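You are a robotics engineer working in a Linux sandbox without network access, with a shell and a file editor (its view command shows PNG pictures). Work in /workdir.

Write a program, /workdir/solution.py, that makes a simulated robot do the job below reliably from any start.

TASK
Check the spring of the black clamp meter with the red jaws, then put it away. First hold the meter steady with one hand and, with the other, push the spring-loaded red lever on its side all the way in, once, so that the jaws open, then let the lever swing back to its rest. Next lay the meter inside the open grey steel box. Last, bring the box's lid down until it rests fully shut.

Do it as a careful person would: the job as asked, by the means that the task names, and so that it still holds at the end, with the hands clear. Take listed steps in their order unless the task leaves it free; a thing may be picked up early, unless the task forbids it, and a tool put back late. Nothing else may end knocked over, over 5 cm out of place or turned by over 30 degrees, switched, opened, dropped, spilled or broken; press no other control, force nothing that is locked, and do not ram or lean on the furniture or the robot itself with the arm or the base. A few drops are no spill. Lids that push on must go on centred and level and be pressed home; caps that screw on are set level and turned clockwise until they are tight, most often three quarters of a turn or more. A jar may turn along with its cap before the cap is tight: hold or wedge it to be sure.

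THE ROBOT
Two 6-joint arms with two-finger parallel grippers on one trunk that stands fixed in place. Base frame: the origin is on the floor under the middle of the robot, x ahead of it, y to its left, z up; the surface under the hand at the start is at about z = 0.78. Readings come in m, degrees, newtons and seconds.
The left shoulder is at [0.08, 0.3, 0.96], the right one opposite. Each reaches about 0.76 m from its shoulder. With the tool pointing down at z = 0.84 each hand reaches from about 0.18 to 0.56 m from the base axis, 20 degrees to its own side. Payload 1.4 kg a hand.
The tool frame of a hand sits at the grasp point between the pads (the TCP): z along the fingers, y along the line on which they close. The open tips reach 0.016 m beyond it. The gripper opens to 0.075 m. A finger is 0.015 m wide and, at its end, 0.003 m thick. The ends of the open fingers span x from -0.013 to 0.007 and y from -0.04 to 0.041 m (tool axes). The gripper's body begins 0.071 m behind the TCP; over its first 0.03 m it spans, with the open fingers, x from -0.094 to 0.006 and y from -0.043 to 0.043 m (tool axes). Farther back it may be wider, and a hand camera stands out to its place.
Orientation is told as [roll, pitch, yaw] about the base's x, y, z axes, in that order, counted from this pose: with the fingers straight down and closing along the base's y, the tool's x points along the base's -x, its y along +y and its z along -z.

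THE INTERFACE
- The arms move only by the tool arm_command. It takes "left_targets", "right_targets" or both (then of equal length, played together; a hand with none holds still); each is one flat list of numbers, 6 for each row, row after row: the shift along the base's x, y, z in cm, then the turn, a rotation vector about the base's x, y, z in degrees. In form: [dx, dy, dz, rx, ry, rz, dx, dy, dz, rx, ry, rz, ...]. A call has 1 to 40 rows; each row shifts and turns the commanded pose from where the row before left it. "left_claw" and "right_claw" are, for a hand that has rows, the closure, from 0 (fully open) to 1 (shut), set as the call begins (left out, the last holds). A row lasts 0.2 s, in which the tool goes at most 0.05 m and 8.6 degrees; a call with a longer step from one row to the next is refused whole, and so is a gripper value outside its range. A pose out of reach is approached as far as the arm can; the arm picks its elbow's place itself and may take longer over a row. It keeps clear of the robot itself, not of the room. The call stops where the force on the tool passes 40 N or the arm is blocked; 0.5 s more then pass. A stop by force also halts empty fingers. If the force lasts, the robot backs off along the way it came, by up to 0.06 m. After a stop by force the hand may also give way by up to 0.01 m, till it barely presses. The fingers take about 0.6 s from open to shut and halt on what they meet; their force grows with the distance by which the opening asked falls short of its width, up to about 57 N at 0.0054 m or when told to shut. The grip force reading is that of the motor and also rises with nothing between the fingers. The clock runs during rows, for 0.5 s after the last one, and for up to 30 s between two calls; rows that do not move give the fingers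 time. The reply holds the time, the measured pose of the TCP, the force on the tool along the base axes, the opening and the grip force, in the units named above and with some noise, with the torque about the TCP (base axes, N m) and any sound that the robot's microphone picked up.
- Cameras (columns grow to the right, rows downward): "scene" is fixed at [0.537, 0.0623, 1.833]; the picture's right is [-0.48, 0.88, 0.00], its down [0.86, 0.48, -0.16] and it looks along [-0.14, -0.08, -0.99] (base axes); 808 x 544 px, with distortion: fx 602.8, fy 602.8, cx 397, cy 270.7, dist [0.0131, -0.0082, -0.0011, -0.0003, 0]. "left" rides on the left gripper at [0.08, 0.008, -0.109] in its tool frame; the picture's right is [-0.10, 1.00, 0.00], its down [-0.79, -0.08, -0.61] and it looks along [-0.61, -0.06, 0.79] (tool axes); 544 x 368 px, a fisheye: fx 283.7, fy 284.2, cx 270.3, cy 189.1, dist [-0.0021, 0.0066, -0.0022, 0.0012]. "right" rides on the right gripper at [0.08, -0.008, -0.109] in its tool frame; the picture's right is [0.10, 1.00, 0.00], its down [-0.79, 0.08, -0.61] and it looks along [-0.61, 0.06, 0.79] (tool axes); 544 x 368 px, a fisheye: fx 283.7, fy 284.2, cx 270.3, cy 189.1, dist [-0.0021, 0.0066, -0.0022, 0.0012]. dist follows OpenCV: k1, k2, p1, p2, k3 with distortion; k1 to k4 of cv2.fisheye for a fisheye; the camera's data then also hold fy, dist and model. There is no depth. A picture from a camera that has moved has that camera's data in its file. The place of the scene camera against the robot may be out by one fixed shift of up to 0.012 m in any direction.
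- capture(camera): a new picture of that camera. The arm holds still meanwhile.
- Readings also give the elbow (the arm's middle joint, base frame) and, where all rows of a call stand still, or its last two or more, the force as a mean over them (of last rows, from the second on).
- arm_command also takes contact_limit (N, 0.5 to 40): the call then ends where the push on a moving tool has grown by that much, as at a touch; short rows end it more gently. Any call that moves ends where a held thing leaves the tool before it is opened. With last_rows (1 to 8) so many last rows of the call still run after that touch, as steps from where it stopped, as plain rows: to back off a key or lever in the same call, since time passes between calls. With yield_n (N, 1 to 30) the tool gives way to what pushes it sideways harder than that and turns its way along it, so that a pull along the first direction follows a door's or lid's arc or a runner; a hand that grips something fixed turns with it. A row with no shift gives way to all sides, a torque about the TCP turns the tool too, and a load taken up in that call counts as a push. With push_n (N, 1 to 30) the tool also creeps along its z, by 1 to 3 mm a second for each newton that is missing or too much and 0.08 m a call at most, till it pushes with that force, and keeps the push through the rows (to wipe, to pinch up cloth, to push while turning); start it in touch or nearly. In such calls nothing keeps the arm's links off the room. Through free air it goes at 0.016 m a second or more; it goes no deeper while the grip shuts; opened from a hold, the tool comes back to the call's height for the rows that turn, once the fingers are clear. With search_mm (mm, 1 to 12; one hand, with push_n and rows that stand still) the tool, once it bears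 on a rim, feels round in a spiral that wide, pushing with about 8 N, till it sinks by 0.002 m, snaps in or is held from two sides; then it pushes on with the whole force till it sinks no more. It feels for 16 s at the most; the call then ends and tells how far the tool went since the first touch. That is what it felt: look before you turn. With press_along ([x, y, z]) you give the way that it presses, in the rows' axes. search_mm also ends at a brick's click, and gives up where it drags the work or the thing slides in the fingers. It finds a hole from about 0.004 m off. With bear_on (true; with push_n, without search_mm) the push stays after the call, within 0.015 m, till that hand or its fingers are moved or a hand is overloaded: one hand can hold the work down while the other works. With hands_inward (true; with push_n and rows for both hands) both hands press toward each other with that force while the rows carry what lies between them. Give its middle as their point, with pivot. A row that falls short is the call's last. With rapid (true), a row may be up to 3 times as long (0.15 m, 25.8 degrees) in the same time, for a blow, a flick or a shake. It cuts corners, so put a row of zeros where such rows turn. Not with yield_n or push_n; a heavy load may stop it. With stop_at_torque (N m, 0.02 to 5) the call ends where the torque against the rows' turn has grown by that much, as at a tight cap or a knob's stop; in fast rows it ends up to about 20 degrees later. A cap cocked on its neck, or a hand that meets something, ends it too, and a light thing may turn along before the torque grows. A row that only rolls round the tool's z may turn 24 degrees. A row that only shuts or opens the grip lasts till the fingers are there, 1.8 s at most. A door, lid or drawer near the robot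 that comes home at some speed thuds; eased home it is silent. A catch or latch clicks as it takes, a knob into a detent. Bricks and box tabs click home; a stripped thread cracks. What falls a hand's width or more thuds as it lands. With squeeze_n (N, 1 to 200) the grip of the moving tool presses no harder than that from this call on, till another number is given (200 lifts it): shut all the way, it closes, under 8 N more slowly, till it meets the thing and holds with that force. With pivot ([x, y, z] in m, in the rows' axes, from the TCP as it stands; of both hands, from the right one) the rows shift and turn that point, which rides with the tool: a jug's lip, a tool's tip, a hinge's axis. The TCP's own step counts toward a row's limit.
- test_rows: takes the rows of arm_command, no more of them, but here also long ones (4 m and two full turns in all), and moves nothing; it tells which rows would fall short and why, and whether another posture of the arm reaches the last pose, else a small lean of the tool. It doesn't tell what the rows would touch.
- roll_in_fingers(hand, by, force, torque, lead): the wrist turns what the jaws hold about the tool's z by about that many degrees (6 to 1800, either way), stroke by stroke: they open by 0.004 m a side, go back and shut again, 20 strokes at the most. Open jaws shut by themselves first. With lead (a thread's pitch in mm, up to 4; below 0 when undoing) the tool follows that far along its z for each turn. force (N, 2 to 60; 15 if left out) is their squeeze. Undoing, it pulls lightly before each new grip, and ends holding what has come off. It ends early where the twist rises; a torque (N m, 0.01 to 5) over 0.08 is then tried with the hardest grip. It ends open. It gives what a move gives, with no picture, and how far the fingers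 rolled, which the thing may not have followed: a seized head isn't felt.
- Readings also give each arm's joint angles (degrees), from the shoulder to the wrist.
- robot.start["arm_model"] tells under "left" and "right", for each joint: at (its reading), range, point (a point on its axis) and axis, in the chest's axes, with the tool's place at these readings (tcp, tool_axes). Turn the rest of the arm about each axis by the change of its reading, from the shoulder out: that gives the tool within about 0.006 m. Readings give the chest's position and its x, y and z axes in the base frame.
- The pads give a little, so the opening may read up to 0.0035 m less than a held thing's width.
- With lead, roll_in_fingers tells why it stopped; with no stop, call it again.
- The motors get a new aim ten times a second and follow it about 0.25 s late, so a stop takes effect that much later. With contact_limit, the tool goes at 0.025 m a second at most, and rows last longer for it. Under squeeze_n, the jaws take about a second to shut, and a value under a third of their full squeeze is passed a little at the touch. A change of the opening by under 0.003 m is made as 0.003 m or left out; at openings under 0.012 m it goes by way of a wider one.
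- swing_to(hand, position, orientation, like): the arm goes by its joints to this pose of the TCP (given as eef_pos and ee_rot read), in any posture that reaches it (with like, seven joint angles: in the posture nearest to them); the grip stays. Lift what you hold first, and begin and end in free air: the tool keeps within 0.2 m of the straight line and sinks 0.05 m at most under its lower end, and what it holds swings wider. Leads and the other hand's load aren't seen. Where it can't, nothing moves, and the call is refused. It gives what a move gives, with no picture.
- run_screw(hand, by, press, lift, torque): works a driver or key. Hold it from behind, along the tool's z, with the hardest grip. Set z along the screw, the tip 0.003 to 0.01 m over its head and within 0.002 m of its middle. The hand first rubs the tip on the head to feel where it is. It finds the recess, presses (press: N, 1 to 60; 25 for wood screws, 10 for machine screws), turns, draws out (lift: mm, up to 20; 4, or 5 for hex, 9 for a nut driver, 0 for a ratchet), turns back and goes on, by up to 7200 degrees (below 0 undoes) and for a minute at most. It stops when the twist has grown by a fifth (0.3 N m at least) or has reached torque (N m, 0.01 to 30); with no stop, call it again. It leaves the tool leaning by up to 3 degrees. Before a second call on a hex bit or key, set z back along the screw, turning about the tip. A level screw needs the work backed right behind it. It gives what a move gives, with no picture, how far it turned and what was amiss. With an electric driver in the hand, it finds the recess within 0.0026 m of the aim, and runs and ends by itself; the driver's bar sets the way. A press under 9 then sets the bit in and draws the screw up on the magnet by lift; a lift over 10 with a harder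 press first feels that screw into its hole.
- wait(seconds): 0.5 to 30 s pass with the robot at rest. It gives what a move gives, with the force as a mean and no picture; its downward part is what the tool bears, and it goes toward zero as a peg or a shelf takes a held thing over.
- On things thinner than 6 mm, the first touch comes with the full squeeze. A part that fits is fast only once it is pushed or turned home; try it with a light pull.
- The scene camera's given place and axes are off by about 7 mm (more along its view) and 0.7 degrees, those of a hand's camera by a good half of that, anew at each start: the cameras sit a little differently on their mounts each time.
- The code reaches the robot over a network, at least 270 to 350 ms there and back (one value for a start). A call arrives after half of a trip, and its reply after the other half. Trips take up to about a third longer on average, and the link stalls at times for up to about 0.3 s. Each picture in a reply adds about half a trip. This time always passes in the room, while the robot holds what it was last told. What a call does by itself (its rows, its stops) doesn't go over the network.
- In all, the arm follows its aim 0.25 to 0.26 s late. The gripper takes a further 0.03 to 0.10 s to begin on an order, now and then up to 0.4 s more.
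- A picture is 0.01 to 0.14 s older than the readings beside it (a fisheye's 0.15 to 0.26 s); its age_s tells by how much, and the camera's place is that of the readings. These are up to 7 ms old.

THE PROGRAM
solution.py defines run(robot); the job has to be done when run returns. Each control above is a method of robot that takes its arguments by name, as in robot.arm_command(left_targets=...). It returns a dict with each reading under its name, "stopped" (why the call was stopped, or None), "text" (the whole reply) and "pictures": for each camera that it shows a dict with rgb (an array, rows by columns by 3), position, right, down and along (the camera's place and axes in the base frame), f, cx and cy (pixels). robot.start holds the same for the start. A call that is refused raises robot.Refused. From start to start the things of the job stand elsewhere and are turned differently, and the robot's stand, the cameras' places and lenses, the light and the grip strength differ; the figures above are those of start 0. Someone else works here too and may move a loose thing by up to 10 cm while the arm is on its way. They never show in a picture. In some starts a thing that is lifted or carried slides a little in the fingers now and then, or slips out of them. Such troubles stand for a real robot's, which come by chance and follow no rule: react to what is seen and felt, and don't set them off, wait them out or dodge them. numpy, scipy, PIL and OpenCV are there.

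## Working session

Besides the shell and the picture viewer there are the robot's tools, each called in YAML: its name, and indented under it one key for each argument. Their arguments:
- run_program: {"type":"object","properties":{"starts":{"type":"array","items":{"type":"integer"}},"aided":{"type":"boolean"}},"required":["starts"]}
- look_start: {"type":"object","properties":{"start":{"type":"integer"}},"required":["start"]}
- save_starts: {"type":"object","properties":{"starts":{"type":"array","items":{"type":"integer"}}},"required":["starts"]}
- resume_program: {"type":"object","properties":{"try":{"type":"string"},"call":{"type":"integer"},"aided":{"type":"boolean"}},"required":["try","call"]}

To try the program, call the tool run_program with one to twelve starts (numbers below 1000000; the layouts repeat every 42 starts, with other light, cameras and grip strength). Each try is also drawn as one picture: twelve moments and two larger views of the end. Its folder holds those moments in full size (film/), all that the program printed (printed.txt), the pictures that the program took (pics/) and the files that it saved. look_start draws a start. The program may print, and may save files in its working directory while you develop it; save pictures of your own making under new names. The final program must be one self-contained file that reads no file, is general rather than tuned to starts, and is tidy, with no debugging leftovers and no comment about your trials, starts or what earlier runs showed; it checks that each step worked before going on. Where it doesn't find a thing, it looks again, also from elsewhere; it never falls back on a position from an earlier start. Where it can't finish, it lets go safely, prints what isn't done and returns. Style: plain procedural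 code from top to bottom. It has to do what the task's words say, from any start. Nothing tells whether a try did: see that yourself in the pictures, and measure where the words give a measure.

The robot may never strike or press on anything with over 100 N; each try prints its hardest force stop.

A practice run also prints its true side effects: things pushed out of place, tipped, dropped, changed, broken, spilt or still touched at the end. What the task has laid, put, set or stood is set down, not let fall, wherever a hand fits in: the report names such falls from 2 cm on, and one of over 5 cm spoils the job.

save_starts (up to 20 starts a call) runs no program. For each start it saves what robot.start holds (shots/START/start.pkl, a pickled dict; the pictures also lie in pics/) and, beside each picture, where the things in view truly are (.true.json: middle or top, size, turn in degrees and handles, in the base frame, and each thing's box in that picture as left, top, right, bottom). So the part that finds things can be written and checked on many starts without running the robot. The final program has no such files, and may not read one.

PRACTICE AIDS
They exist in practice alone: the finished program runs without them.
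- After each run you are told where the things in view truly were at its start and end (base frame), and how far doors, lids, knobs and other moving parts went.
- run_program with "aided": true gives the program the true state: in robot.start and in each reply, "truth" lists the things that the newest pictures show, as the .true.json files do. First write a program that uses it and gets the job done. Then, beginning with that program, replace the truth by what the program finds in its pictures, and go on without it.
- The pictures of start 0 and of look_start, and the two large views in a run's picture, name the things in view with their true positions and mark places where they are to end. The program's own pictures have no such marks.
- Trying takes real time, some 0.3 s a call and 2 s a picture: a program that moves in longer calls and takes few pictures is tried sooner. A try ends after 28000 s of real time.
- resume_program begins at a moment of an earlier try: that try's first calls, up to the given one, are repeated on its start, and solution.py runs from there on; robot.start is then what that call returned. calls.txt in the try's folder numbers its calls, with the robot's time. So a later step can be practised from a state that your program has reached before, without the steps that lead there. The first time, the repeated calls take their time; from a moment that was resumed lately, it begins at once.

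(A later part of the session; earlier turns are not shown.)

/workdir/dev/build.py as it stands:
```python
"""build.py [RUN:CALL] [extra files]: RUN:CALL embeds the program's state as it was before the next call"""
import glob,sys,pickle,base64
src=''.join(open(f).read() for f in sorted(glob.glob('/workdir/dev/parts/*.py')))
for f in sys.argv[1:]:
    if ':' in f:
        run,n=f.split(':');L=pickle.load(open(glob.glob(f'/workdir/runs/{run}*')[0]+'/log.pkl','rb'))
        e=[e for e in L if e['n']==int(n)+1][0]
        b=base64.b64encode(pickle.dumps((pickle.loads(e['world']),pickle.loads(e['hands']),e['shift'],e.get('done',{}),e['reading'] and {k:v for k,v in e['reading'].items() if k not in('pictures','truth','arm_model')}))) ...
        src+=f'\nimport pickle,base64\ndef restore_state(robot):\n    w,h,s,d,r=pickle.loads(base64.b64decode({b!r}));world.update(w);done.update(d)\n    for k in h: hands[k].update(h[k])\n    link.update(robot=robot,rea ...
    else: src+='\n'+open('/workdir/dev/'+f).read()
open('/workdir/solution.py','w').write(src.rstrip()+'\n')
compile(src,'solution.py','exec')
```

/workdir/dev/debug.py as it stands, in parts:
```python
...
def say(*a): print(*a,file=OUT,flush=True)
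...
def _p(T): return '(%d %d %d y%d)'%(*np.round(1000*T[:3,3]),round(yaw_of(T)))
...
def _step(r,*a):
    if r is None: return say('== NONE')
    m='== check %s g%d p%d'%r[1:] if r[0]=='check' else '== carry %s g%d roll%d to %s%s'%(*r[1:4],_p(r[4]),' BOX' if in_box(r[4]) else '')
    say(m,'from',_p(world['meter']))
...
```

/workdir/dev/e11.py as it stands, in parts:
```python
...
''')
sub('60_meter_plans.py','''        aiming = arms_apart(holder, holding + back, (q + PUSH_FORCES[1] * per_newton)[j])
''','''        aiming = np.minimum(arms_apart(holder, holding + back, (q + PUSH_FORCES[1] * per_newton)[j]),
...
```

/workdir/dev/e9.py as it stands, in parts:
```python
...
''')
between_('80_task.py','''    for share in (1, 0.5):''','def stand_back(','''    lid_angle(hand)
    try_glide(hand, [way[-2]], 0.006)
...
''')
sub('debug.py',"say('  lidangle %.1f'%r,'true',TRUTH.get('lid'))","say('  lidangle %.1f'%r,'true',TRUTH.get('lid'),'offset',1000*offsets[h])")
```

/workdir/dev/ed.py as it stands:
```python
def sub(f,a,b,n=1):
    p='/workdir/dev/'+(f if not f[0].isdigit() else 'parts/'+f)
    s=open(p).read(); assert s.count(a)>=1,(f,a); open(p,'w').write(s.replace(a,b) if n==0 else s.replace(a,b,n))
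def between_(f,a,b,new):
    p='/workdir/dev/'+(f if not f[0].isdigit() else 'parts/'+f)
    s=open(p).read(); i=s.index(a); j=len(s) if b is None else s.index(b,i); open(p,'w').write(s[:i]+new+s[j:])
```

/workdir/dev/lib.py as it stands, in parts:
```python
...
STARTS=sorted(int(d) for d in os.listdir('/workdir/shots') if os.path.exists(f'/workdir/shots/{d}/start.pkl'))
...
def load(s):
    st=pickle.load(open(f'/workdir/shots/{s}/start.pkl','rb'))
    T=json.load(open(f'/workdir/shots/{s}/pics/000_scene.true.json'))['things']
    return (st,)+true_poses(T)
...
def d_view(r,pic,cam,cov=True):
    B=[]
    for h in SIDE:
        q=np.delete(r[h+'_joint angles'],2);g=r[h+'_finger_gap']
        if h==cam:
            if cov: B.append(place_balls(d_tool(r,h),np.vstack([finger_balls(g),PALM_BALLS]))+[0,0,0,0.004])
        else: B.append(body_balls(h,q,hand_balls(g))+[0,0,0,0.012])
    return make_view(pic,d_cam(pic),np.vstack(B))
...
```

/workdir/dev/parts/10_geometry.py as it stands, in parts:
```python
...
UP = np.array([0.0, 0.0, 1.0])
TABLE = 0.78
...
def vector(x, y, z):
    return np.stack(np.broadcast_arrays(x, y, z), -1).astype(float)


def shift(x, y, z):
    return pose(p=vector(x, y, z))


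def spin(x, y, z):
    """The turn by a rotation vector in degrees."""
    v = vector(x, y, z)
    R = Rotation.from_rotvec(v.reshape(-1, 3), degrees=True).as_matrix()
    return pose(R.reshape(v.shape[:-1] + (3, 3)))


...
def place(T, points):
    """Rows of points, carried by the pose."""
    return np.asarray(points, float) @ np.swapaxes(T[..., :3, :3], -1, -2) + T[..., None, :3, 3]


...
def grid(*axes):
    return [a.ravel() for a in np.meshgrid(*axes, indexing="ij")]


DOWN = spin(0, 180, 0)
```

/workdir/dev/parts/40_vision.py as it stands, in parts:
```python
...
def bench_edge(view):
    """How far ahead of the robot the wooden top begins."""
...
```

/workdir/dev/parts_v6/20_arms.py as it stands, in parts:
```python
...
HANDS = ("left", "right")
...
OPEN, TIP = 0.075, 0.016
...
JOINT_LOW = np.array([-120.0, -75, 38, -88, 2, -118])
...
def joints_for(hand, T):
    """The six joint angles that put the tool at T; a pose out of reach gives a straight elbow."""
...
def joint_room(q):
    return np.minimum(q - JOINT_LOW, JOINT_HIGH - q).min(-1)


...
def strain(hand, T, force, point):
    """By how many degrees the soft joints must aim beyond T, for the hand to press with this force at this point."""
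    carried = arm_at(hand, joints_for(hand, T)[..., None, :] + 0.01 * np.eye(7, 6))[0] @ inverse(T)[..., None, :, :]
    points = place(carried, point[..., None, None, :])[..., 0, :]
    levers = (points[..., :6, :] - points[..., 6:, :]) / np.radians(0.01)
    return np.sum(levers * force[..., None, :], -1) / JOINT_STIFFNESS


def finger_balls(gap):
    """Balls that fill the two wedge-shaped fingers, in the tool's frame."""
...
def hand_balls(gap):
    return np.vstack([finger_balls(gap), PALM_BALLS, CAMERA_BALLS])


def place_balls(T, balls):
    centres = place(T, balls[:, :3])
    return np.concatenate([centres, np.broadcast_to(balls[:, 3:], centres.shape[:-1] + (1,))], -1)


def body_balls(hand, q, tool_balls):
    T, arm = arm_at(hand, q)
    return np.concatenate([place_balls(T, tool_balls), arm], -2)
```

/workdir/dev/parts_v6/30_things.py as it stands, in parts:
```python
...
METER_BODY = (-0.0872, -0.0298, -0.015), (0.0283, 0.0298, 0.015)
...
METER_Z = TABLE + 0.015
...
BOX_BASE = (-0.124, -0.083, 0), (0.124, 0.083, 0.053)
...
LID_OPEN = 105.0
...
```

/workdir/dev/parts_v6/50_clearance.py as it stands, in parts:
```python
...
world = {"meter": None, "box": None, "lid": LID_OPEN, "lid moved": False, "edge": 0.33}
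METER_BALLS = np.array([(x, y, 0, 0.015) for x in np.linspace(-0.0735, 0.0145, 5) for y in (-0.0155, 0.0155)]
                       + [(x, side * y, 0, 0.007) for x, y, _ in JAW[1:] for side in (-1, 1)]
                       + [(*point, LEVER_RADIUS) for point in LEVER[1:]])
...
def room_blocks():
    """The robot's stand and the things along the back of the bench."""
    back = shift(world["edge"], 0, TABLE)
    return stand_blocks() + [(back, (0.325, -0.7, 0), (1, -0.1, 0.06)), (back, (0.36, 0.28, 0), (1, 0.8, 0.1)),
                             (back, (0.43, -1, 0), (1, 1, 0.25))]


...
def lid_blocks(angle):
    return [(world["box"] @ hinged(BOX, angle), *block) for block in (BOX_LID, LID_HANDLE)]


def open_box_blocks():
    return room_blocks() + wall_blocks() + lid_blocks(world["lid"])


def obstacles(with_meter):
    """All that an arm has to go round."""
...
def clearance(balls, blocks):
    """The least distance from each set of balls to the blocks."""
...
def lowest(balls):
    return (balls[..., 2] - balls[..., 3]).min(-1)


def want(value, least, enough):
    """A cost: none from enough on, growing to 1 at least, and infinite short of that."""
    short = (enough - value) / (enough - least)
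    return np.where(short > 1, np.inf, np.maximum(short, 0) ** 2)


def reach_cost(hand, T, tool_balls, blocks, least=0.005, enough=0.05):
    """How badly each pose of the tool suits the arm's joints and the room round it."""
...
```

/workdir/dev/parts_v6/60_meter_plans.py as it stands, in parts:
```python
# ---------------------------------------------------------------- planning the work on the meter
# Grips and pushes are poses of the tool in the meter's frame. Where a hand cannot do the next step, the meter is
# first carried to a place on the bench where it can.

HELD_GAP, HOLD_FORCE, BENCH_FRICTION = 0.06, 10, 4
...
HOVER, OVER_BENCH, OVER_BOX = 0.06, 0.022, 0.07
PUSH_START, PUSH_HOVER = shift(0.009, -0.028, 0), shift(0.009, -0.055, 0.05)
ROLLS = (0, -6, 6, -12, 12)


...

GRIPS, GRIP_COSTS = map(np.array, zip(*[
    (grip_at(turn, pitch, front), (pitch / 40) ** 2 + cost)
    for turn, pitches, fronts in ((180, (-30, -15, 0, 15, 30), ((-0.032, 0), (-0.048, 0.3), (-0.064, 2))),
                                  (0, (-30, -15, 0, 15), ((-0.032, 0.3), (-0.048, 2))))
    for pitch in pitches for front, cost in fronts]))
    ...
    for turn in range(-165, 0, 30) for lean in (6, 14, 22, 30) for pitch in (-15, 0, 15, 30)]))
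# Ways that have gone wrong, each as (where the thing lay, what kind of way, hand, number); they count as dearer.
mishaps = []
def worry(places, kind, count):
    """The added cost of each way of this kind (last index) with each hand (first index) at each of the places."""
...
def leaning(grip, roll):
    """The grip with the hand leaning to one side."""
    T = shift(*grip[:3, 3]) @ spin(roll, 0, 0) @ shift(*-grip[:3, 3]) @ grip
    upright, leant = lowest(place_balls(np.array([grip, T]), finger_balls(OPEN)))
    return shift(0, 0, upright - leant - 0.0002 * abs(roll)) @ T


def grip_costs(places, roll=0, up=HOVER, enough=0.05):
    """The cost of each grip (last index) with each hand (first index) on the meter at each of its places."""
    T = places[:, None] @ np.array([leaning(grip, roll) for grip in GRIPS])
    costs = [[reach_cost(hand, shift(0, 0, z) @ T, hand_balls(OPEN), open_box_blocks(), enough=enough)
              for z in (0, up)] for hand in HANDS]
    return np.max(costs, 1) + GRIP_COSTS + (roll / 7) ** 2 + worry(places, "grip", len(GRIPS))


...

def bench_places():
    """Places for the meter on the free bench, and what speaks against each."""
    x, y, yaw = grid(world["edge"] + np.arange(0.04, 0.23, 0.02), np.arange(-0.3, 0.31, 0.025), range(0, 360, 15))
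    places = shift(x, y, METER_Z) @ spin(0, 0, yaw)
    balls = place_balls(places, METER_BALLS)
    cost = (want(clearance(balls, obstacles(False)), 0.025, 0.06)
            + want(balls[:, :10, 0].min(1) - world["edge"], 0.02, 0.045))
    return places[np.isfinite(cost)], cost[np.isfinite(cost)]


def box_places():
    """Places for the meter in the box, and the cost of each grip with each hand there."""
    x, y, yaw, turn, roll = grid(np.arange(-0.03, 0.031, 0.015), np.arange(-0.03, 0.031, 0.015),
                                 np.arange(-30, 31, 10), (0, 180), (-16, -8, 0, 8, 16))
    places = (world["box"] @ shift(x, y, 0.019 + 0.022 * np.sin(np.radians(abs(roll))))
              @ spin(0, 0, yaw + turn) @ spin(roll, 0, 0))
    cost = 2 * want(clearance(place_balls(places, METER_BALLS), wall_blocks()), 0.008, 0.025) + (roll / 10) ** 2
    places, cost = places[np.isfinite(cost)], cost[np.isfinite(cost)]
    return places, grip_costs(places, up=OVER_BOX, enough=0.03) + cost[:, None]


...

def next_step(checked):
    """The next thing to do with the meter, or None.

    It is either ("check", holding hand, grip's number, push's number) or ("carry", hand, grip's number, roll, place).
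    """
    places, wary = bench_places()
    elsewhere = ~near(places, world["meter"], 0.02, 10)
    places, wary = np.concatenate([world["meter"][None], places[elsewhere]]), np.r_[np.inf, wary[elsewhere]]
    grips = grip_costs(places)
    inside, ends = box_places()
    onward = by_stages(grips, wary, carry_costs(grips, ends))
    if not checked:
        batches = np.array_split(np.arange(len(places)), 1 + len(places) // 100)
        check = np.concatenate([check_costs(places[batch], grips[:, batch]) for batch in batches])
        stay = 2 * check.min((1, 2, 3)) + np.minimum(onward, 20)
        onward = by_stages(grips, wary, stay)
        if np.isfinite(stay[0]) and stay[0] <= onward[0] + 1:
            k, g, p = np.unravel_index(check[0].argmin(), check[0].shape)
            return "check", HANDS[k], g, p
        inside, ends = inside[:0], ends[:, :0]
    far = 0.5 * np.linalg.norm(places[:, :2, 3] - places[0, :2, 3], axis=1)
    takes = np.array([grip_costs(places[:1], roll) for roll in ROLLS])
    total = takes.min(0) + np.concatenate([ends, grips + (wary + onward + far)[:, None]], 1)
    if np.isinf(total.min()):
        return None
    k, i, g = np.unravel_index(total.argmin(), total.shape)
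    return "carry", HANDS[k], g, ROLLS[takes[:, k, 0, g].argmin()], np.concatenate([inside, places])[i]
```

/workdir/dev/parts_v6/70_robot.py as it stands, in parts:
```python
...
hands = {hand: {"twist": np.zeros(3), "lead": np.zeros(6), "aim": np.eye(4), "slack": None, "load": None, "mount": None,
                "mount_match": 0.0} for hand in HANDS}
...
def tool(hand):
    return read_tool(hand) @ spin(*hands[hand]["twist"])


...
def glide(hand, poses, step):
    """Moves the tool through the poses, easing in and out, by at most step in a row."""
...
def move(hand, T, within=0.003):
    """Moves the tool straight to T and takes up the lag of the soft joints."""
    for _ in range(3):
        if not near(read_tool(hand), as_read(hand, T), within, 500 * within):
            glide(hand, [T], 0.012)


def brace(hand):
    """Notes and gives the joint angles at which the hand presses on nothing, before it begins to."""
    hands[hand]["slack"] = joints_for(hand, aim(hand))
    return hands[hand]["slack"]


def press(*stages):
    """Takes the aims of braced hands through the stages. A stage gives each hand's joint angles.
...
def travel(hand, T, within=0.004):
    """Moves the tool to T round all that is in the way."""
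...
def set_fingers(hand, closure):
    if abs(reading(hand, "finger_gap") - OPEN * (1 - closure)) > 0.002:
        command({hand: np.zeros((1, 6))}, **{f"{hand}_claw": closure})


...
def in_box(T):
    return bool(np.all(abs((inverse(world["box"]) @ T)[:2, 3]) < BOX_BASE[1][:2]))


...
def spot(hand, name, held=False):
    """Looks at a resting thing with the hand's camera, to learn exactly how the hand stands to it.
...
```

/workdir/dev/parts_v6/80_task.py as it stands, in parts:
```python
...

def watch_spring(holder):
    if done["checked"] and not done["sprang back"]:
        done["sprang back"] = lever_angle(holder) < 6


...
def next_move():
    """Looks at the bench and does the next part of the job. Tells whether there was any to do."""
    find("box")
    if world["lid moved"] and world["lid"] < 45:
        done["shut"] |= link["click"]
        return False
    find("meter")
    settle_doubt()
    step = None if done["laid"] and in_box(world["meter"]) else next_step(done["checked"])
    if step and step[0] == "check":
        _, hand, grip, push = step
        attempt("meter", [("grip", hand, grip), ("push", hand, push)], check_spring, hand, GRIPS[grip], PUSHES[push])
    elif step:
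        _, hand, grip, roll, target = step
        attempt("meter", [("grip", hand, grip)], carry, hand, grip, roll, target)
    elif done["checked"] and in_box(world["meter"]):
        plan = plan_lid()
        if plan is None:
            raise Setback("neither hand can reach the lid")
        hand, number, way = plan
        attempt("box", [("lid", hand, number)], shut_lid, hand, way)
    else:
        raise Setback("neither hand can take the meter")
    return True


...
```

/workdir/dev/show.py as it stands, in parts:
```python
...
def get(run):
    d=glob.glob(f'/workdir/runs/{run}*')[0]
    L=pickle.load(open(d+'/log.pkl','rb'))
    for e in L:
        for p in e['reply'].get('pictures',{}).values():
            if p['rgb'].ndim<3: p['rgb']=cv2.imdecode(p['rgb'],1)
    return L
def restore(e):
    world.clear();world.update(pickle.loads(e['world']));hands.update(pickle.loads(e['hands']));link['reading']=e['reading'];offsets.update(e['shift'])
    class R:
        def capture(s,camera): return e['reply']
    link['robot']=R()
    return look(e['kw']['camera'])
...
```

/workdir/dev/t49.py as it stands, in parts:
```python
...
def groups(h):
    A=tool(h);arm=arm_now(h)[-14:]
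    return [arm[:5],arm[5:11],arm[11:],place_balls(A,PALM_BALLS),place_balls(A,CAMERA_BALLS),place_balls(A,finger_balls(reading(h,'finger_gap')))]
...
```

View /workdir/view/c1.png

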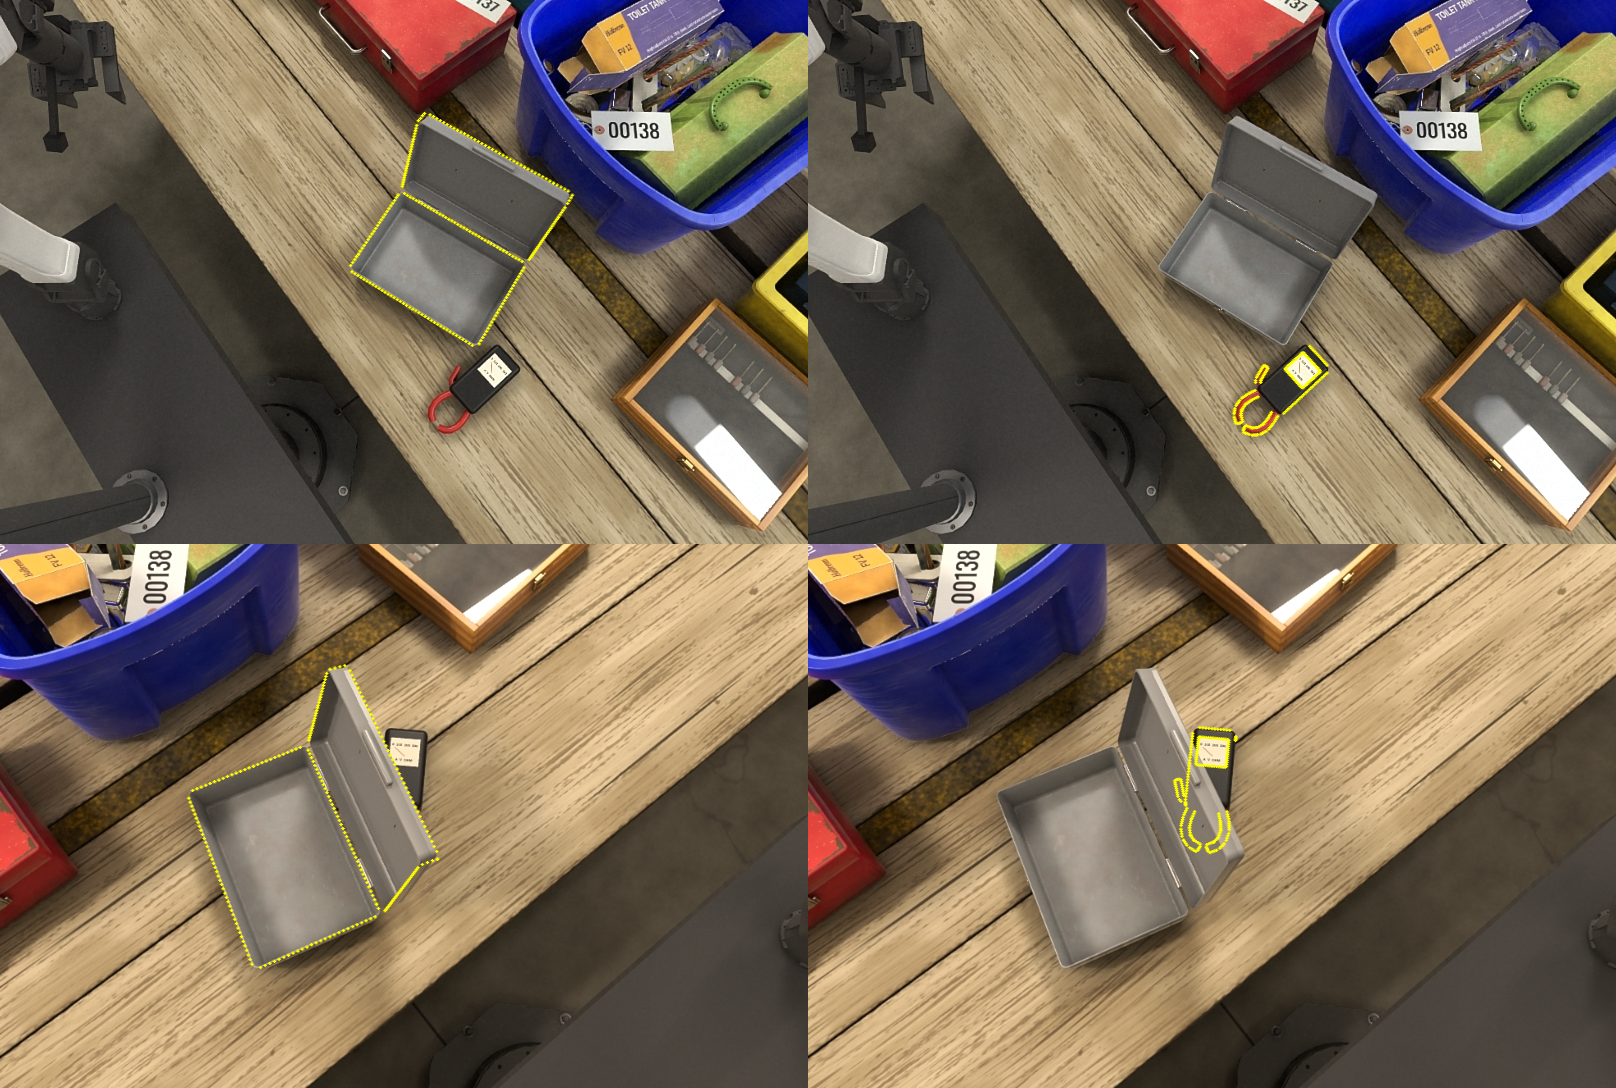

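```bash
cd /workdir/dev; cat > t64.py <<'E'
from show import *
import re
# disturbances: truth jumps between captures while no hand holds the meter
rows=[]
for d in sorted(glob.glob('/workdir/runs/0[2-6]*')):
    if not os.path.exists(d+'/trace.txt'): continue
    T=open(d+'/trace.txt').read().split('\n');last=None;held=False
    for l in T:
        m=re.search(r'M \((-?\d+) (-?\d+) (-?\d+) y(-?\d+)\) \S+ B \((-?\d+) (-?\d+) \d+ y(-?\d+)',l)
        g=re.search(r'gap ([\d.]+)',l)
        if g and float(g[1])<70: held=True
        if m:
            v=np.array(m.groups(),float)
            if last is not None and not held and np.hypot(*(v-last)[:2])>15:
                world['box']=shift(v[4]/1e3,v[5]/1e3,TABLE)@spin(0,0,v[6]);M=shift(*v[:3]/1e3)@spin(0,0,v[3])
                rows.append((d[-14:],np.hypot(*(v-last)[:2]),(v[3]-last[3]+180)%360-180,1000*clearance(place_balls(M,METER_BALLS),[(world['box'],*BOX_BASE)]),v[0],v[1]))
            if last is not None and not held and np.hypot(*(v-last)[4:6])>15: print('BOX',d,last,v)
            last=v;held=False
seen=set()
for r in rows:
    k=(r[0].split('start')[1],round(r[1]))
    if k in seen: continue
    seen.add(k);print(r[0].split('start')[1],'d%d y%d gap%d (%d %d)'%r[1:],end=' | ')
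E
python t64.py
cat > t65.py <<'E'
from show import *
for run in ('059_start217','059_start214'):
    L=get(run);C=[e for e in L if e['name']=='capture'];restore(C[-1])
    M=world['meter'];print(run,offsets,clearance(place_balls(M,METER_BALLS),obstacles(False)))
    for hand in HANDS:
      for roll in (0,-12,12):
        T=M@np.array([leaning(g,roll) for g in GRIPS])
        out=[]
        for z in (0,HOVER):
            TT=shift(0,0,z)@T;q=joints_for(hand,TT);b=body_balls(hand,q,hand_balls(OPEN))
            out.append((joint_room(q+[0,0,4,0,0,0]),clearance(b,open_box_blocks())*1000))
        jr=np.minimum(out[0][0],out[1][0]);cl=np.minimum(out[0][1],out[1][1])
        print(hand,roll,' '.join('%d:%d/%d'%(k,jr[k],cl[k]) for k in range(len(T)) if jr[k]>-8))
E
python t65.py
```

```text
BOX /workdir/runs/036_start31 [ 564.  174.  799.   55.  564.  174. -114.] [ 546.  152.  799.   61.  544.  152. -109.]
BOX /workdir/runs/040_start61 [ 512.  138.  799.   59.  502.  153. -101.] [501. 118. 799.  64. 489. 131. -95.]
BOX /workdir/runs/040_start61 [501. 118. 799.  64. 489. 131. -95.] [493. 100. 799.  68. 479. 111. -92.]
17 d57 y-11 gap256 (543 -290) | 17 d26 y-6 gap284 (544 -316) | 16 d56 y13 gap103 (541 -103) | 17 d59 y-17 gap260 (555 -291) | 0 d93 y-12 gap232 (410 -285) | 24 d55 y-10 gap265 (467 -184) | 17 d74 y-2 gap95 (551 -171) | 28 d74 y11 gap184 (495 -215) | 31 d28 y6 gap-34 (546 152) | 17 d59 y1 gap209 (600 -228) | 2 d94 y6 gap267 (380 -367) | 26 d54 y-9 gap202 (314 -191) | 59 d93 y-8 gap249 (535 -329) | 11 d47 y14 gap108 (402 -217) | 12 d49 y7 gap154 (410 -136) | 15 d55 y8 gap333 (502 -220) | 7 d79 y-20 gap97 (430 -253) | 81 d88 y17 gap117 (330 -253) | 45 d65 y0 gap138 (495 -269) | 45 d30 y0 gap152 (520 -286) | 61 d78 y5 gap93 (539 -126) | 61 d22 y5 gap-34 (501 118) |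 61 d19 y4 gap-34 (493 100) | 64 d48 y6 gap321 (486 -243) | 69 d73 y0 gap152 (445 -149) | 54 d90 y4 gap207 (418 -203) | 61 d78 y18 gap83 (543 -125) | 76 d53 y-14 gap36 (392 -51) | 80 d77 y-10 gap59 (526 -234) | 1089 d88 y-21 gap37 (351 -209) | 1104 d92 y-6 gap232 (395 -224) | 213 d53 y12 gap35 (490 -201) | 214 d80 y-3 gap34 (522 -62) | 218 d90 y15 gap219 (443 -255) | 220 d93 y8 gap154 (416 -115) | 223 d50 y15 gap186 (543 -275) | 059_start217 {'left': array([0., 0., 0.]), 'right': array([0., 0., 0.])} 0.015153379
left 0 
left -12 
left 12 
right 0 0:60/-4 1:61/-5 2:56/-7 3:39/-5 4:36/-9 5:29/-5 6:11/-8 7:-4/-7
right -12 0:57/3 1:62/0 2:59/2 3:43/2 4:40/0 5:34/4 6:15/0 7:5/1
right 12 0:58/-8 1:56/-7 2:51/-10 3:33/-8 4:30/-10 5:22/-10 6:-1/-9
059_start214 {'left': array([0., 0., 0.]), 'right': array([0., 0., 0.])} 0.021018371
left 0 
left -12 
left 12 
right 0 0:-3/-38 21:-1/-41 22:-7/-43
right -12 0:31/-28 1:29/-19 2:26/-12 3:18/-17 4:14/-10 5:9/-2 6:-7/-2 17:0/-18 19:7/-25 20:6/-17 21:11/-38 22:9/-29
right 12 
```

```bash
cd /workdir/dev; cat > t66.py <<'E'
from lib import *
import sys
def cases():
    if os.path.exists('cases.pkl'): return pickle.load(open('cases.pkl','rb'))
    rng=np.random.default_rng(1);out=[];seen=set()
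    for s in STARTS:
        if s%42 in seen: continue
        st,M,B=load(s)
        if M is None or B is None: continue
        seen.add(s%42)
        v=d_view(st,st['pictures']['scene'],'scene');edge=bench_edge(v)
        edge=0.247+0.05*round((edge-0.25)/0.05)
        world.update(box=B,edge=edge,meter=M)
        for k in range(6): out.append((s%42,'rest',edge,B,shift(*rng.normal(0,0.003,2),0)@M))
        n=0
        while n<40:
            a=rng.uniform(0,2*np.pi);d=rng.uniform(0.045,0.1)
            M2=shift(d*np.cos(a),d*np.sin(a),0)@M@spin(0,0,rng.uniform(-20,20));b=place_balls(M2,METER_BALLS)
            if clearance(b,[(B,*BOX_BASE)])<0.028 or clearance(b,room_blocks())<0.02 or M2[0,3]<edge+0.02: continue
            out.append((s%42,'moved',edge,B,shift(*rng.normal(0,0.003,2),0)@M2));n+=1
    pickle.dump(out,open('cases.pkl','wb'));return out
def setup(c): world.update(edge=c[2],box=c[3],meter=c[4],lid=LID_OPEN)
if __name__=='__main__':
    C=cases();bad=[]
    for i,c in enumerate(C):
        setup(c)
        t=np.array([grip_costs(c[4][None],r) for r in ROLLS])
        if np.isinf(t.min()): bad.append(i)
    import collections
    print(len(C),len(bad),collections.Counter((C[i][0],C[i][1]) for i in bad))
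    pickle.dump(bad,open('bad.pkl','wb'))
E
time python t66.py
```

```text
1794 35 Counter({(20, 'moved'): 9, (38, 'moved'): 9, (28, 'moved'): 5, (4, 'moved'): 3, (17, 'moved'): 3, (6, 'moved'): 2, (13, 'moved'): 2, (29, 'moved'): 1, (31, 'moved'): 1})
real	0m54.732s
user	0m54.766s
sys	0m0.068s
```

```bash
cd /workdir/dev; cat > t67.py <<'E'
from t66 import *
C=cases();bad=pickle.load(open('bad.pkl','rb'))
im=np.full((1000,1400,3),255,np.uint8)
for n,i in enumerate(bad):
    c=C[i];setup(c);M=c[4];best=(-99,)
    for hand in HANDS:
      for roll in ROLLS:
        T=M@np.array([leaning(g,roll) for g in GRIPS]);out=[]
        for z in (0,HOVER):
            TT=shift(0,0,z)@T;q=joints_for(hand,TT);b=body_balls(hand,q,hand_balls(OPEN))
            out.append((np.minimum(joint_room(q+[0,0,4,0,0,0]),q[...,2]-JOINT_LOW[2]+3)-3,clearance(b,open_box_blocks())*1000-5))
        jr=np.minimum(out[0][0],out[1][0]);cl=np.minimum(out[0][1],out[1][1]);s=np.minimum(jr,cl);k=s.argmax()
        if s[k]>best[0]: best=(s[k],hand[0],roll,k,jr[k],out[0][1][k],out[1][1][k])
    ox,oy=200*(n%7),200*(n//7)
    P=lambda p:np.round(np.c_[ox+100-(p[:,1]-M[1,3])*400,oy+100-(p[:,0]-M[0,3])*400]).astype(np.int32)
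    for blk,col in zip([(c[3],*BOX_BASE)]+lid_blocks(LID_OPEN)+room_blocks()[2:4],[(0,0,0),(255,0,0),(255,0,0),(0,150,0),(0,150,0)]):
        pts=place(blk[0],vector(*grid(*zip(blk[1],blk[2]))));sub=im[oy:oy+200,ox:ox+200]
        cv2.polylines(sub,[cv2.convexHull(P(pts)-[ox,oy]).astype(np.int32)],True,col,1)
    for p,r in zip(P(place(M,METER_BALLS[:,:3])),METER_BALLS[:,3]): cv2.circle(im,tuple(map(int,p)),int(r*400),(0,0,200),-1)
    cv2.putText(im,'L%d x%.2f %s r%d g%d'%(c[0],M[0,3],*best[1:4]),(ox+2,oy+180),0,0.45,(0,0,0));cv2.putText(im,'j%d c%d h%d'%best[4:],(ox+2,oy+195),0,0.45,(0,0,0))
cv2.imwrite('/workdir/view/c1.png',im)
E
python t67.py
```

```text
(no output)
```

View /workdir/view/c1.png

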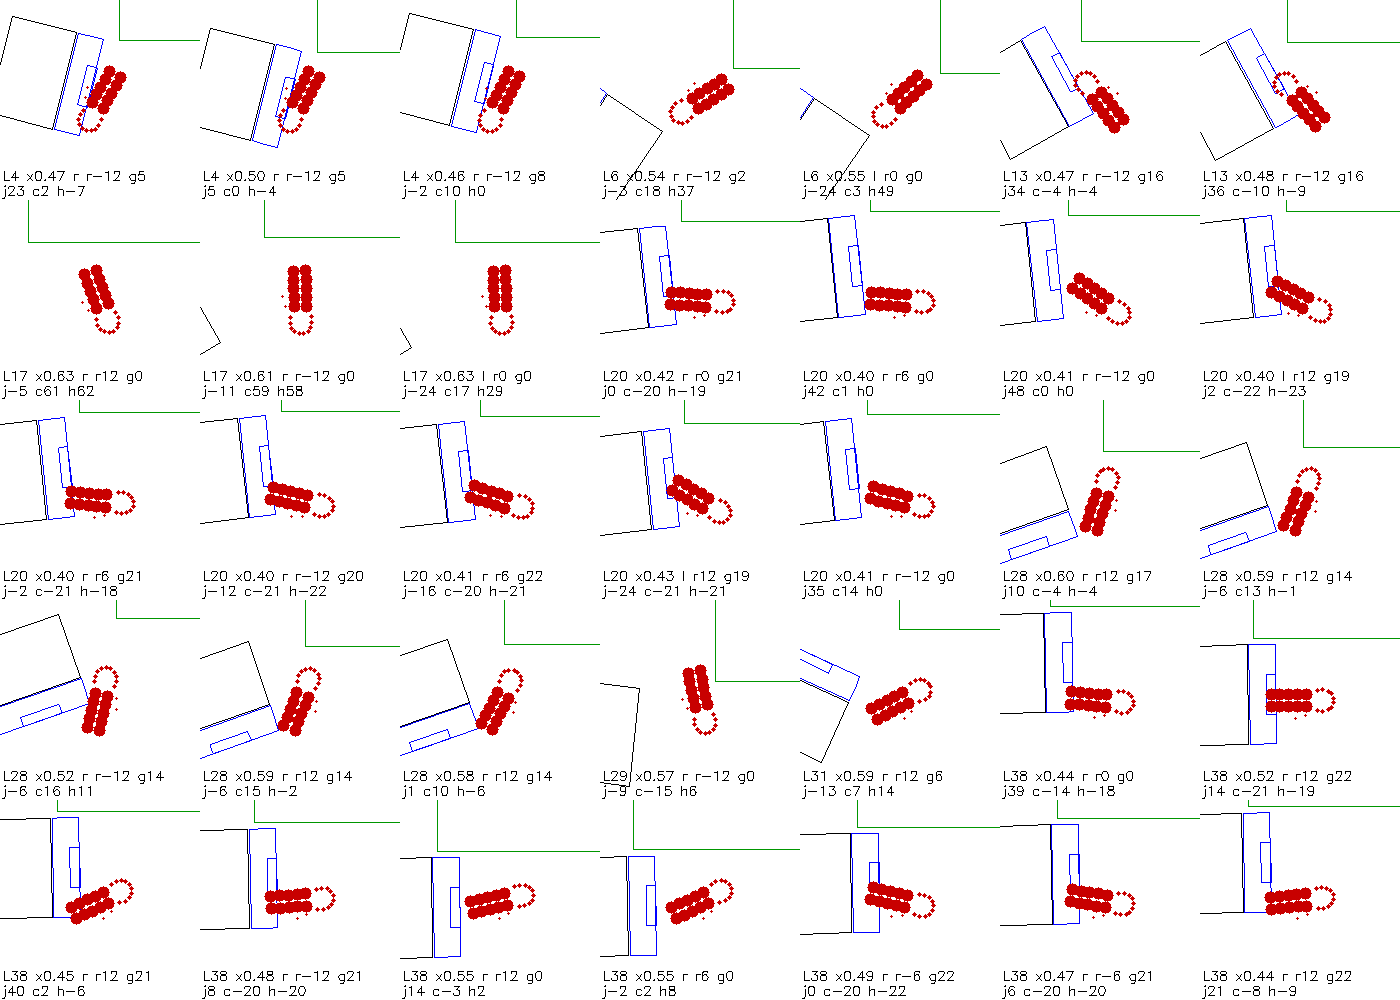

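```bash
cd /workdir/dev; cat > e1.py <<'E'
from ed import *
sub('60_meter_plans.py','''# Grips and pushes are poses of the tool in the meter's frame. Where a hand cannot do the next step, the meter is
# first carried to a place on the bench where it can.
''','''# Grips, pushes and touches are poses of the tool in the meter's frame. Where a hand cannot do the next step, the meter
# is first carried to a place on the bench where it can. Where the fingers do not fit round it, it is dragged out.
''')
sub('60_meter_plans.py','''PUSH_START, PUSH_HOVER = shift(0.009, -0.028, 0), shift(0.009, -0.055, 0.05)
ROLLS = (0, -6, 6, -12, 12)
''','''PUSH_START, PUSH_HOVER, TOUCH_HOVER = shift(0.009, -0.028, 0), shift(0.009, -0.055, 0.05), shift(0, 0, -0.045)
ROLLS, TOO_TIGHT = (0, -6, 6, -12, 12), 8
''')
sub('60_meter_plans.py','''GRIPS, GRIP_COSTS = map(''','''def touch_at(x, turn, lean, pitch):
    """Shut fingers whose tips stand on top of the meter's body, and what speaks against them."""
    T = spin(0, 0, turn) @ DOWN @ spin(lean, pitch, 0)
    balls = place_balls(T, finger_balls(0))
    tip = place(T, [(0, 0, TIP)])[0]
    return shift(x - tip[0], -tip[1], METER_BODY[1][2] - lowest(balls)) @ T, (lean ** 2 + pitch ** 2) / 1600


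GRIPS, GRIP_COSTS = map(''')
sub('60_meter_plans.py','''# Ways that have gone wrong''','''TOUCHES, TOUCH_COSTS = map(np.array, zip(*[
    touch_at(x, turn, lean, pitch) for x in (-0.065, -0.03, 0.005) for turn in range(0, 360, 20)
    for lean in (-36, -18, 0, 18, 36) for pitch in (-36, -18, 0, 18, 36)]))
# Ways that have gone wrong''')
between_('60_meter_plans.py','def bench_places():','def box_places():','''def room_costs(places):
    """What speaks against each of these places for the meter on the bench."""
    balls = place_balls(places, METER_BALLS)
    return (want(clearance(balls, obstacles(False)), 0.025, 0.06)
            + want(balls[:, :10, 0].min(1) - world["edge"], 0.02, 0.045))


def bench_places():
    """Places for the meter on the free bench, and what speaks against each."""
    x, y, yaw = grid(world["edge"] + np.arange(0.04, 0.23, 0.02), np.arange(-0.3, 0.31, 0.025), range(0, 360, 15))
    places = shift(x, y, METER_Z) @ spin(0, 0, yaw)
    cost = room_costs(places)
    return places[np.isfinite(cost)], cost[np.isfinite(cost)]


''')
sub('60_meter_plans.py','''def next_step(checked):
    """The next thing to do with the meter, or None.

    It is either ("check", holding hand, grip's number, push's number) or ("carry", hand, grip's number, roll, place).
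    """
    places, wary''','''def plan_drag():
    """The step that drags the meter to where it is easy to take, or None."""
    meter, blocks = world["meter"], obstacles(False)
    angle, length = grid(np.radians(range(0, 360, 20)), (0.04, 0.07, 0.1))
    ways = shift(*np.array([np.cos(angle), np.sin(angle)])[:, None] * np.linspace(0, length, 6), 0)
    gaps = clearance(place_balls(ways @ meter, METER_BALLS), blocks)
    ends = room_costs(ways[-1] @ meter) + grip_costs(ways[-1] @ meter).min((0, 2)) + 10 * length
    good = (gaps.min(0) > np.minimum(gaps[0] - 0.002, 0.025)) & (ends < TOO_TIGHT)
    if in_box(meter) or not good.any():
        return None
    ways, ends, T, plans = ways[:, good], ends[good], meter @ TOUCHES, []
    for hand, shunned in zip(HANDS, worry(meter[None], "touch", len(TOUCHES))[:, 0]):
        cost = TOUCH_COSTS + shunned + reach_cost(hand, T @ TOUCH_HOVER, hand_balls(OPEN), blocks, 0.01)
        for number in np.argsort(cost + reach_cost(hand, T, hand_balls(0), blocks, 0.01))[:20]:
            total = cost[number] + ends + reach_cost(hand, ways @ T[number], hand_balls(0), blocks, 0.01).max(0)
            plans.append((total.min(), ("drag", hand, number, ways[-1, total.argmin()])))
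    cost, step = min(plans, key=lambda plan: plan[0])
    return step if np.isfinite(cost) else None


def next_step(checked):
    """The next thing to do with the meter, or None.

    It is ("check", holding hand, grip's number, push's number), ("carry", hand, grip's number, roll, place) or
    ("drag", hand, touch's number, shift).
    """
    takes = np.array([grip_costs(world["meter"][None], roll) for roll in ROLLS])
    step = plan_drag() if takes.min() > TOO_TIGHT else None
    if step:
        return step
    places, wary''')
sub('60_meter_plans.py','''    takes = np.array([grip_costs(places[:1], roll) for roll in ROLLS])
''','')
sub('60_meter_plans.py','''    if np.isinf(total.min()):
        return None
''','''    if np.isinf(total.min()):
        return plan_drag()
''')
sub('80_task.py','''def watch_spring(holder):''','''def drag(hand, touch, way):
    """Sets the shut fingers on top of the meter and drags it along the bench."""
    T = world["meter"] @ touch
    travel(hand, T @ TOUCH_HOVER, within=0.01)
    for _ in range(2):
        spot(hand, "meter")
        move(hand, T @ TOUCH_HOVER)
    set_fingers(hand, 1)
    glide(hand, [T], 0.006)
    press({hand: brace(hand) + strain(hand, T, -HOLD_FORCE * UP, T[:3, 3])})
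    hands[hand]["slack"] = None
    glide(hand, [way @ tool(hand)], 0.005)
    world["meter"] = shift(*(tool(hand) - T)[:2, 3], 0) @ world["meter"]
    move(hand, world["meter"] @ touch @ TOUCH_HOVER, within=0.01)


def watch_spring(holder):''')
sub('80_task.py','''    elif step:
        _, hand, grip, roll, target = step''','''    elif step and step[0] == "drag":
        _, hand, touch, way = step
        mishaps.append((world["meter"], "touch", hand, touch))
        drag(hand, TOUCHES[touch], way)
    elif step:
        _, hand, grip, roll, target = step''')
sub('debug.py',"""    m='== check""","""    if r[0]=='drag': return say('== drag',r[1],r[2],1000*r[3][:2,3],'from',_p(world['meter']))
    m='== check""")
E
python e1.py; awk 'length>120' parts/*; cat > t68.py <<'E'
from t66 import *
C=cases();bad=pickle.load(open('bad.pkl','rb'))
for i in bad:
    setup(C[i]);t=time.time();r=plan_drag()
    print(C[i][0],None if r is None else (r[1][0],int(r[2]),np.round(1000*r[3][:2,3]).tolist()),'%.1fs'%(time.time()-t),end=' | ')
from show import get,restore
for run in ('059_start217','059_start214'):
    L=get(run);restore([e for e in L if e['name']=='capture'][-1]);r=next_step(False);print(r[:3],r[3][:2,3])
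E
python t68.py
```

```text
4 ('r', 202, [-35.0, -61.0]) 0.1s | 4 ('r', 1103, [-77.0, -64.0]) 0.1s | 4 ('r', 658, [-35.0, -61.0]) 0.1s | 6 ('l', 1057, [-94.0, -34.0]) 0.1s | 6 ('l', 1267, [-77.0, -64.0]) 0.1s | 13 ('r', 332, [12.0, -69.0]) 0.1s | 13 ('r', 332, [-17.0, -98.0]) 0.1s | 17 ('r', 1217, [-38.0, 14.0]) 0.1s | 17 ('r', 1267, [-38.0, 14.0]) 0.1s | 17 ('r', 1267, [-40.0, 0.0]) 0.1s | 20 ('r', 1007, [-17.0, -98.0]) 0.1s | 20 ('r', 1012, [-12.0, -69.0]) 0.1s | 20 ('r', 1037, [-12.0, -69.0]) 0.1s | 20 ('r', 1007, [17.0, -98.0]) 0.1s | 20 ('r', 982, [-17.0, -98.0]) 0.1s | 20 ('r', 1032, [17.0, -98.0]) 0.1s | 20 ('r', 1032, [17.0, -98.0]) 0.1s | 20 ('r', 1032, [-17.0, -98.0]) 0.1s | 20 ('r', 1012, [12.0, -69.0]) 0.1s | 28 ('r', 906, [-35.0, -61.0]) 0.1s | 28 ('r', 906, [-12.0, -69.0]) 0.1s | 28 ('r', 383, [17.0, -98.0]) 0.1s | 28 ('r', 882, [-12.0, -69.0]) 0.1s | 28 ('r', 931, [-12.0, -69.0]) 0.1s | 29 ('r', 1267, [-100.0, 0.0]) 0.1s | 31 ('r', 882, [-54.0, -45.0]) 0.1s | 38 ('r', 1007, [-17.0, -98.0]) 0.1s | 38 ('r', 982, [-17.0, -98.0]) 0.1s | 38 ('r', 957, [-17.0, -98.0]) 0.1s | 38 ('r', 982, [17.0, -98.0]) 0.1s | 38 ('r', 957, [-12.0, -69.0]) 0.1s | 38 ('r', 932, [-35.0, -61.0]) 0.1s | 38 ('r', 983, [-17.0, -98.0]) 0.1s | 38 ('r', 983, [17.0, -98.0]) 0.1s | 38 ('r', 1007, [-17.0, -98.0]) 0.1s | ('drag', 'right', np.int64(1037)) [-0.0122 -0.0689]
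('drag', 'right', np.int64(677)) [-0.0766 -0.0643]
```

```bash
cd /workdir/dev; python build.py debug.py
```

```text
(no output)
```

run_program:
  starts: [214,217]
  aided: true

```text
start 214: the program ran to its end; ended at 356 s after 175 calls; force stops 0; side effects: none; picture: runs/060_start214/film.png
truly, at the start (base frame, m): clamp meter middle [0.517, -0.142, 0.795], turned 139.0 degrees; clamp meter jaw lever middle [0.5, -0.092, 0.795], turned to -0.0 degrees (shut 0.0, open 24.0); cash box top [0.542, 0.118, 0.784], turned 166.0 degrees; cash box lid middle [0.51, -0.008, 0.914], turned to 105.0 degrees (shut 0.0, open 105.0); cash box middle [0.542, 0.118, 0.806], turned 166.0 degrees; bit case latch middle [0.642, -0.411, 0.825], turned to -0.0 degrees (shut 0.0, open 100.0); inner red case latch middle [0.691, 0.426, 0.864], turned to 0.0 degrees (shut 0.0, open 110.0); bit case lid middle [0.764, -0.397, 0.835], turned to -0.0 degrees (shut 0.0, open 100.0); wooden bit case middle [0.76, -0.398, 0.804], turned -83.0 degrees; grinding point middle [0.813, -0.28, 0.813], turned -84.0 degrees; grinding point middle [0.815, -0.298, 0.813], turned -83.0 degrees; grinding point middle [0.818, -0.316, 0.813], turned -83.0 degrees; grinding point middle [0.82, -0.334, 0.813], turned -83.0 degrees
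truly, at the end (base frame, m): clamp meter middle [0.546, 0.118, 0.799], turned -15.0 degrees; cash box lid middle [0.543, 0.12, 0.856], turned to -0.0 degrees (shut 0.0, open 105.0)
truly, parts that move: clamp meter jaw lever turns from 0 (shut) to 24 (open) degrees: -0 at the start, -0 to 24 on the way, -0 at the end; cash box lid turns from 0 (shut) to 105 (open) degrees: 105 at the start, -0 to 105 on the way, -0 at the end; bit case latch turns from 0 (shut) to 100 (open) degrees: -0 at the start, -0 to -0 on the way, -0 at the end; inner red case latch turns from 0 (shut) to 110 (open) degrees: 0 at the start, 0 to 0 on the way, 0 at the end; bit case lid turns from 0 (shut) to 100 (open) degrees: -0 at the start, -0 to -0 on the way, -0 at the end; carton end flap turns from -70 (shut) to 40 (open) degrees: -0.1 at the start, -0.1 to -0.1 on the way, -0.1 at the end; carton bottom flap turns from -100 (shut) to 30 (open) degrees: 0.1 at the start, 0.1 to 0.1 on the way, 0.1 at the end; carton top flap turns from -60 (shut) to 65 (open) degrees: 0 at the start, 0 to 0 on the way, 0 at the end
Setback: the meter is not where it was
Setback: the left hand has no free way
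Done: the spring is checked and the meter is shut in the box.

start 217: the program ran to its end; ended at 320 s after 163 calls; force stops 0; side effects: none; picture: runs/060_start217/film.png
truly, at the start (base frame, m): clamp meter middle [0.453, -0.177, 0.795], turned -176.0 degrees; clamp meter jaw lever middle [0.406, -0.154, 0.795], turned to -0.0 degrees (shut 0.0, open 24.0); cash box top [0.534, 0.022, 0.784], turned -69.0 degrees; cash box lid middle [0.656, 0.068, 0.914], turned to 105.0 degrees (shut 0.0, open 105.0); bit case latch middle [0.642, -0.461, 0.825], turned to -0.0 degrees (shut 0.0, open 100.0); inner red case latch middle [0.691, 0.376, 0.864], turned to 0.0 degrees (shut 0.0, open 110.0); cash box middle [0.534, 0.022, 0.806], turned -69.0 degrees; bit case lid middle [0.764, -0.447, 0.835], turned to -0.0 degrees (shut 0.0, open 100.0); wooden bit case middle [0.76, -0.448, 0.804], turned -83.0 degrees; grinding point middle [0.813, -0.33, 0.813], turned -84.0 degrees; grinding point middle [0.815, -0.348, 0.813], turned -83.0 degrees; grinding point middle [0.818, -0.366, 0.813], turned -83.0 degrees; grinding point middle [0.82, -0.384, 0.813], turned -83.0 degrees; grinding point middle [0.824, -0.421, 0.813], turned -83.0 degrees; outer red case latch middle [0.686, 0.635, 0.864], turned to 0.0 degrees (shut 0.0, open 110.0); grinding point middle [0.826, -0.439, 0.813], turned -83.0 degrees
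truly, at the end (base frame, m): clamp meter middle [0.537, 0.025, 0.799], turned -69.0 degrees; cash box lid middle [0.532, 0.021, 0.856], turned to -0.0 degrees (shut 0.0, open 105.0); bit case latch middle [0.642, -0.461, 0.825], turned to -0.0 degrees (shut 0.0, open 100.0)
truly, parts that move: clamp meter jaw lever turns from 0 (shut) to 24 (open) degrees: -0 at the start, -0 to 23.8 on the way, -0 at the end; cash box lid turns from 0 (shut) to 105 (open) degrees: 105 at the start, -0 to 105 on the way, -0 at the end; bit case latch turns from 0 (shut) to 100 (open) degrees: -0 at the start, -0 to -0 on the way, -0 at the end; inner red case latch turns from 0 (shut) to 110 (open) degrees: 0 at the start, 0 to 0 on the way, 0 at the end; bit case lid turns from 0 (shut) to 100 (open) degrees: -0 at the start, -0 to -0 on the way, -0 at the end; outer red case latch turns from 0 (shut) to 110 (open) degrees: 0 at the start, 0 to 0 on the way, 0 at the end; carton end flap turns from -70 (shut) to 40 (open) degrees: -0.1 at the start, -0.1 to -0.1 on the way, -0.1 at the end; carton bottom flap turns from -100 (shut) to 30 (open) degrees: 0.1 at the start, 0.1 to 0.1 on the way, 0.1 at the end
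Done: the spring is checked and the meter is shut in the box.
```

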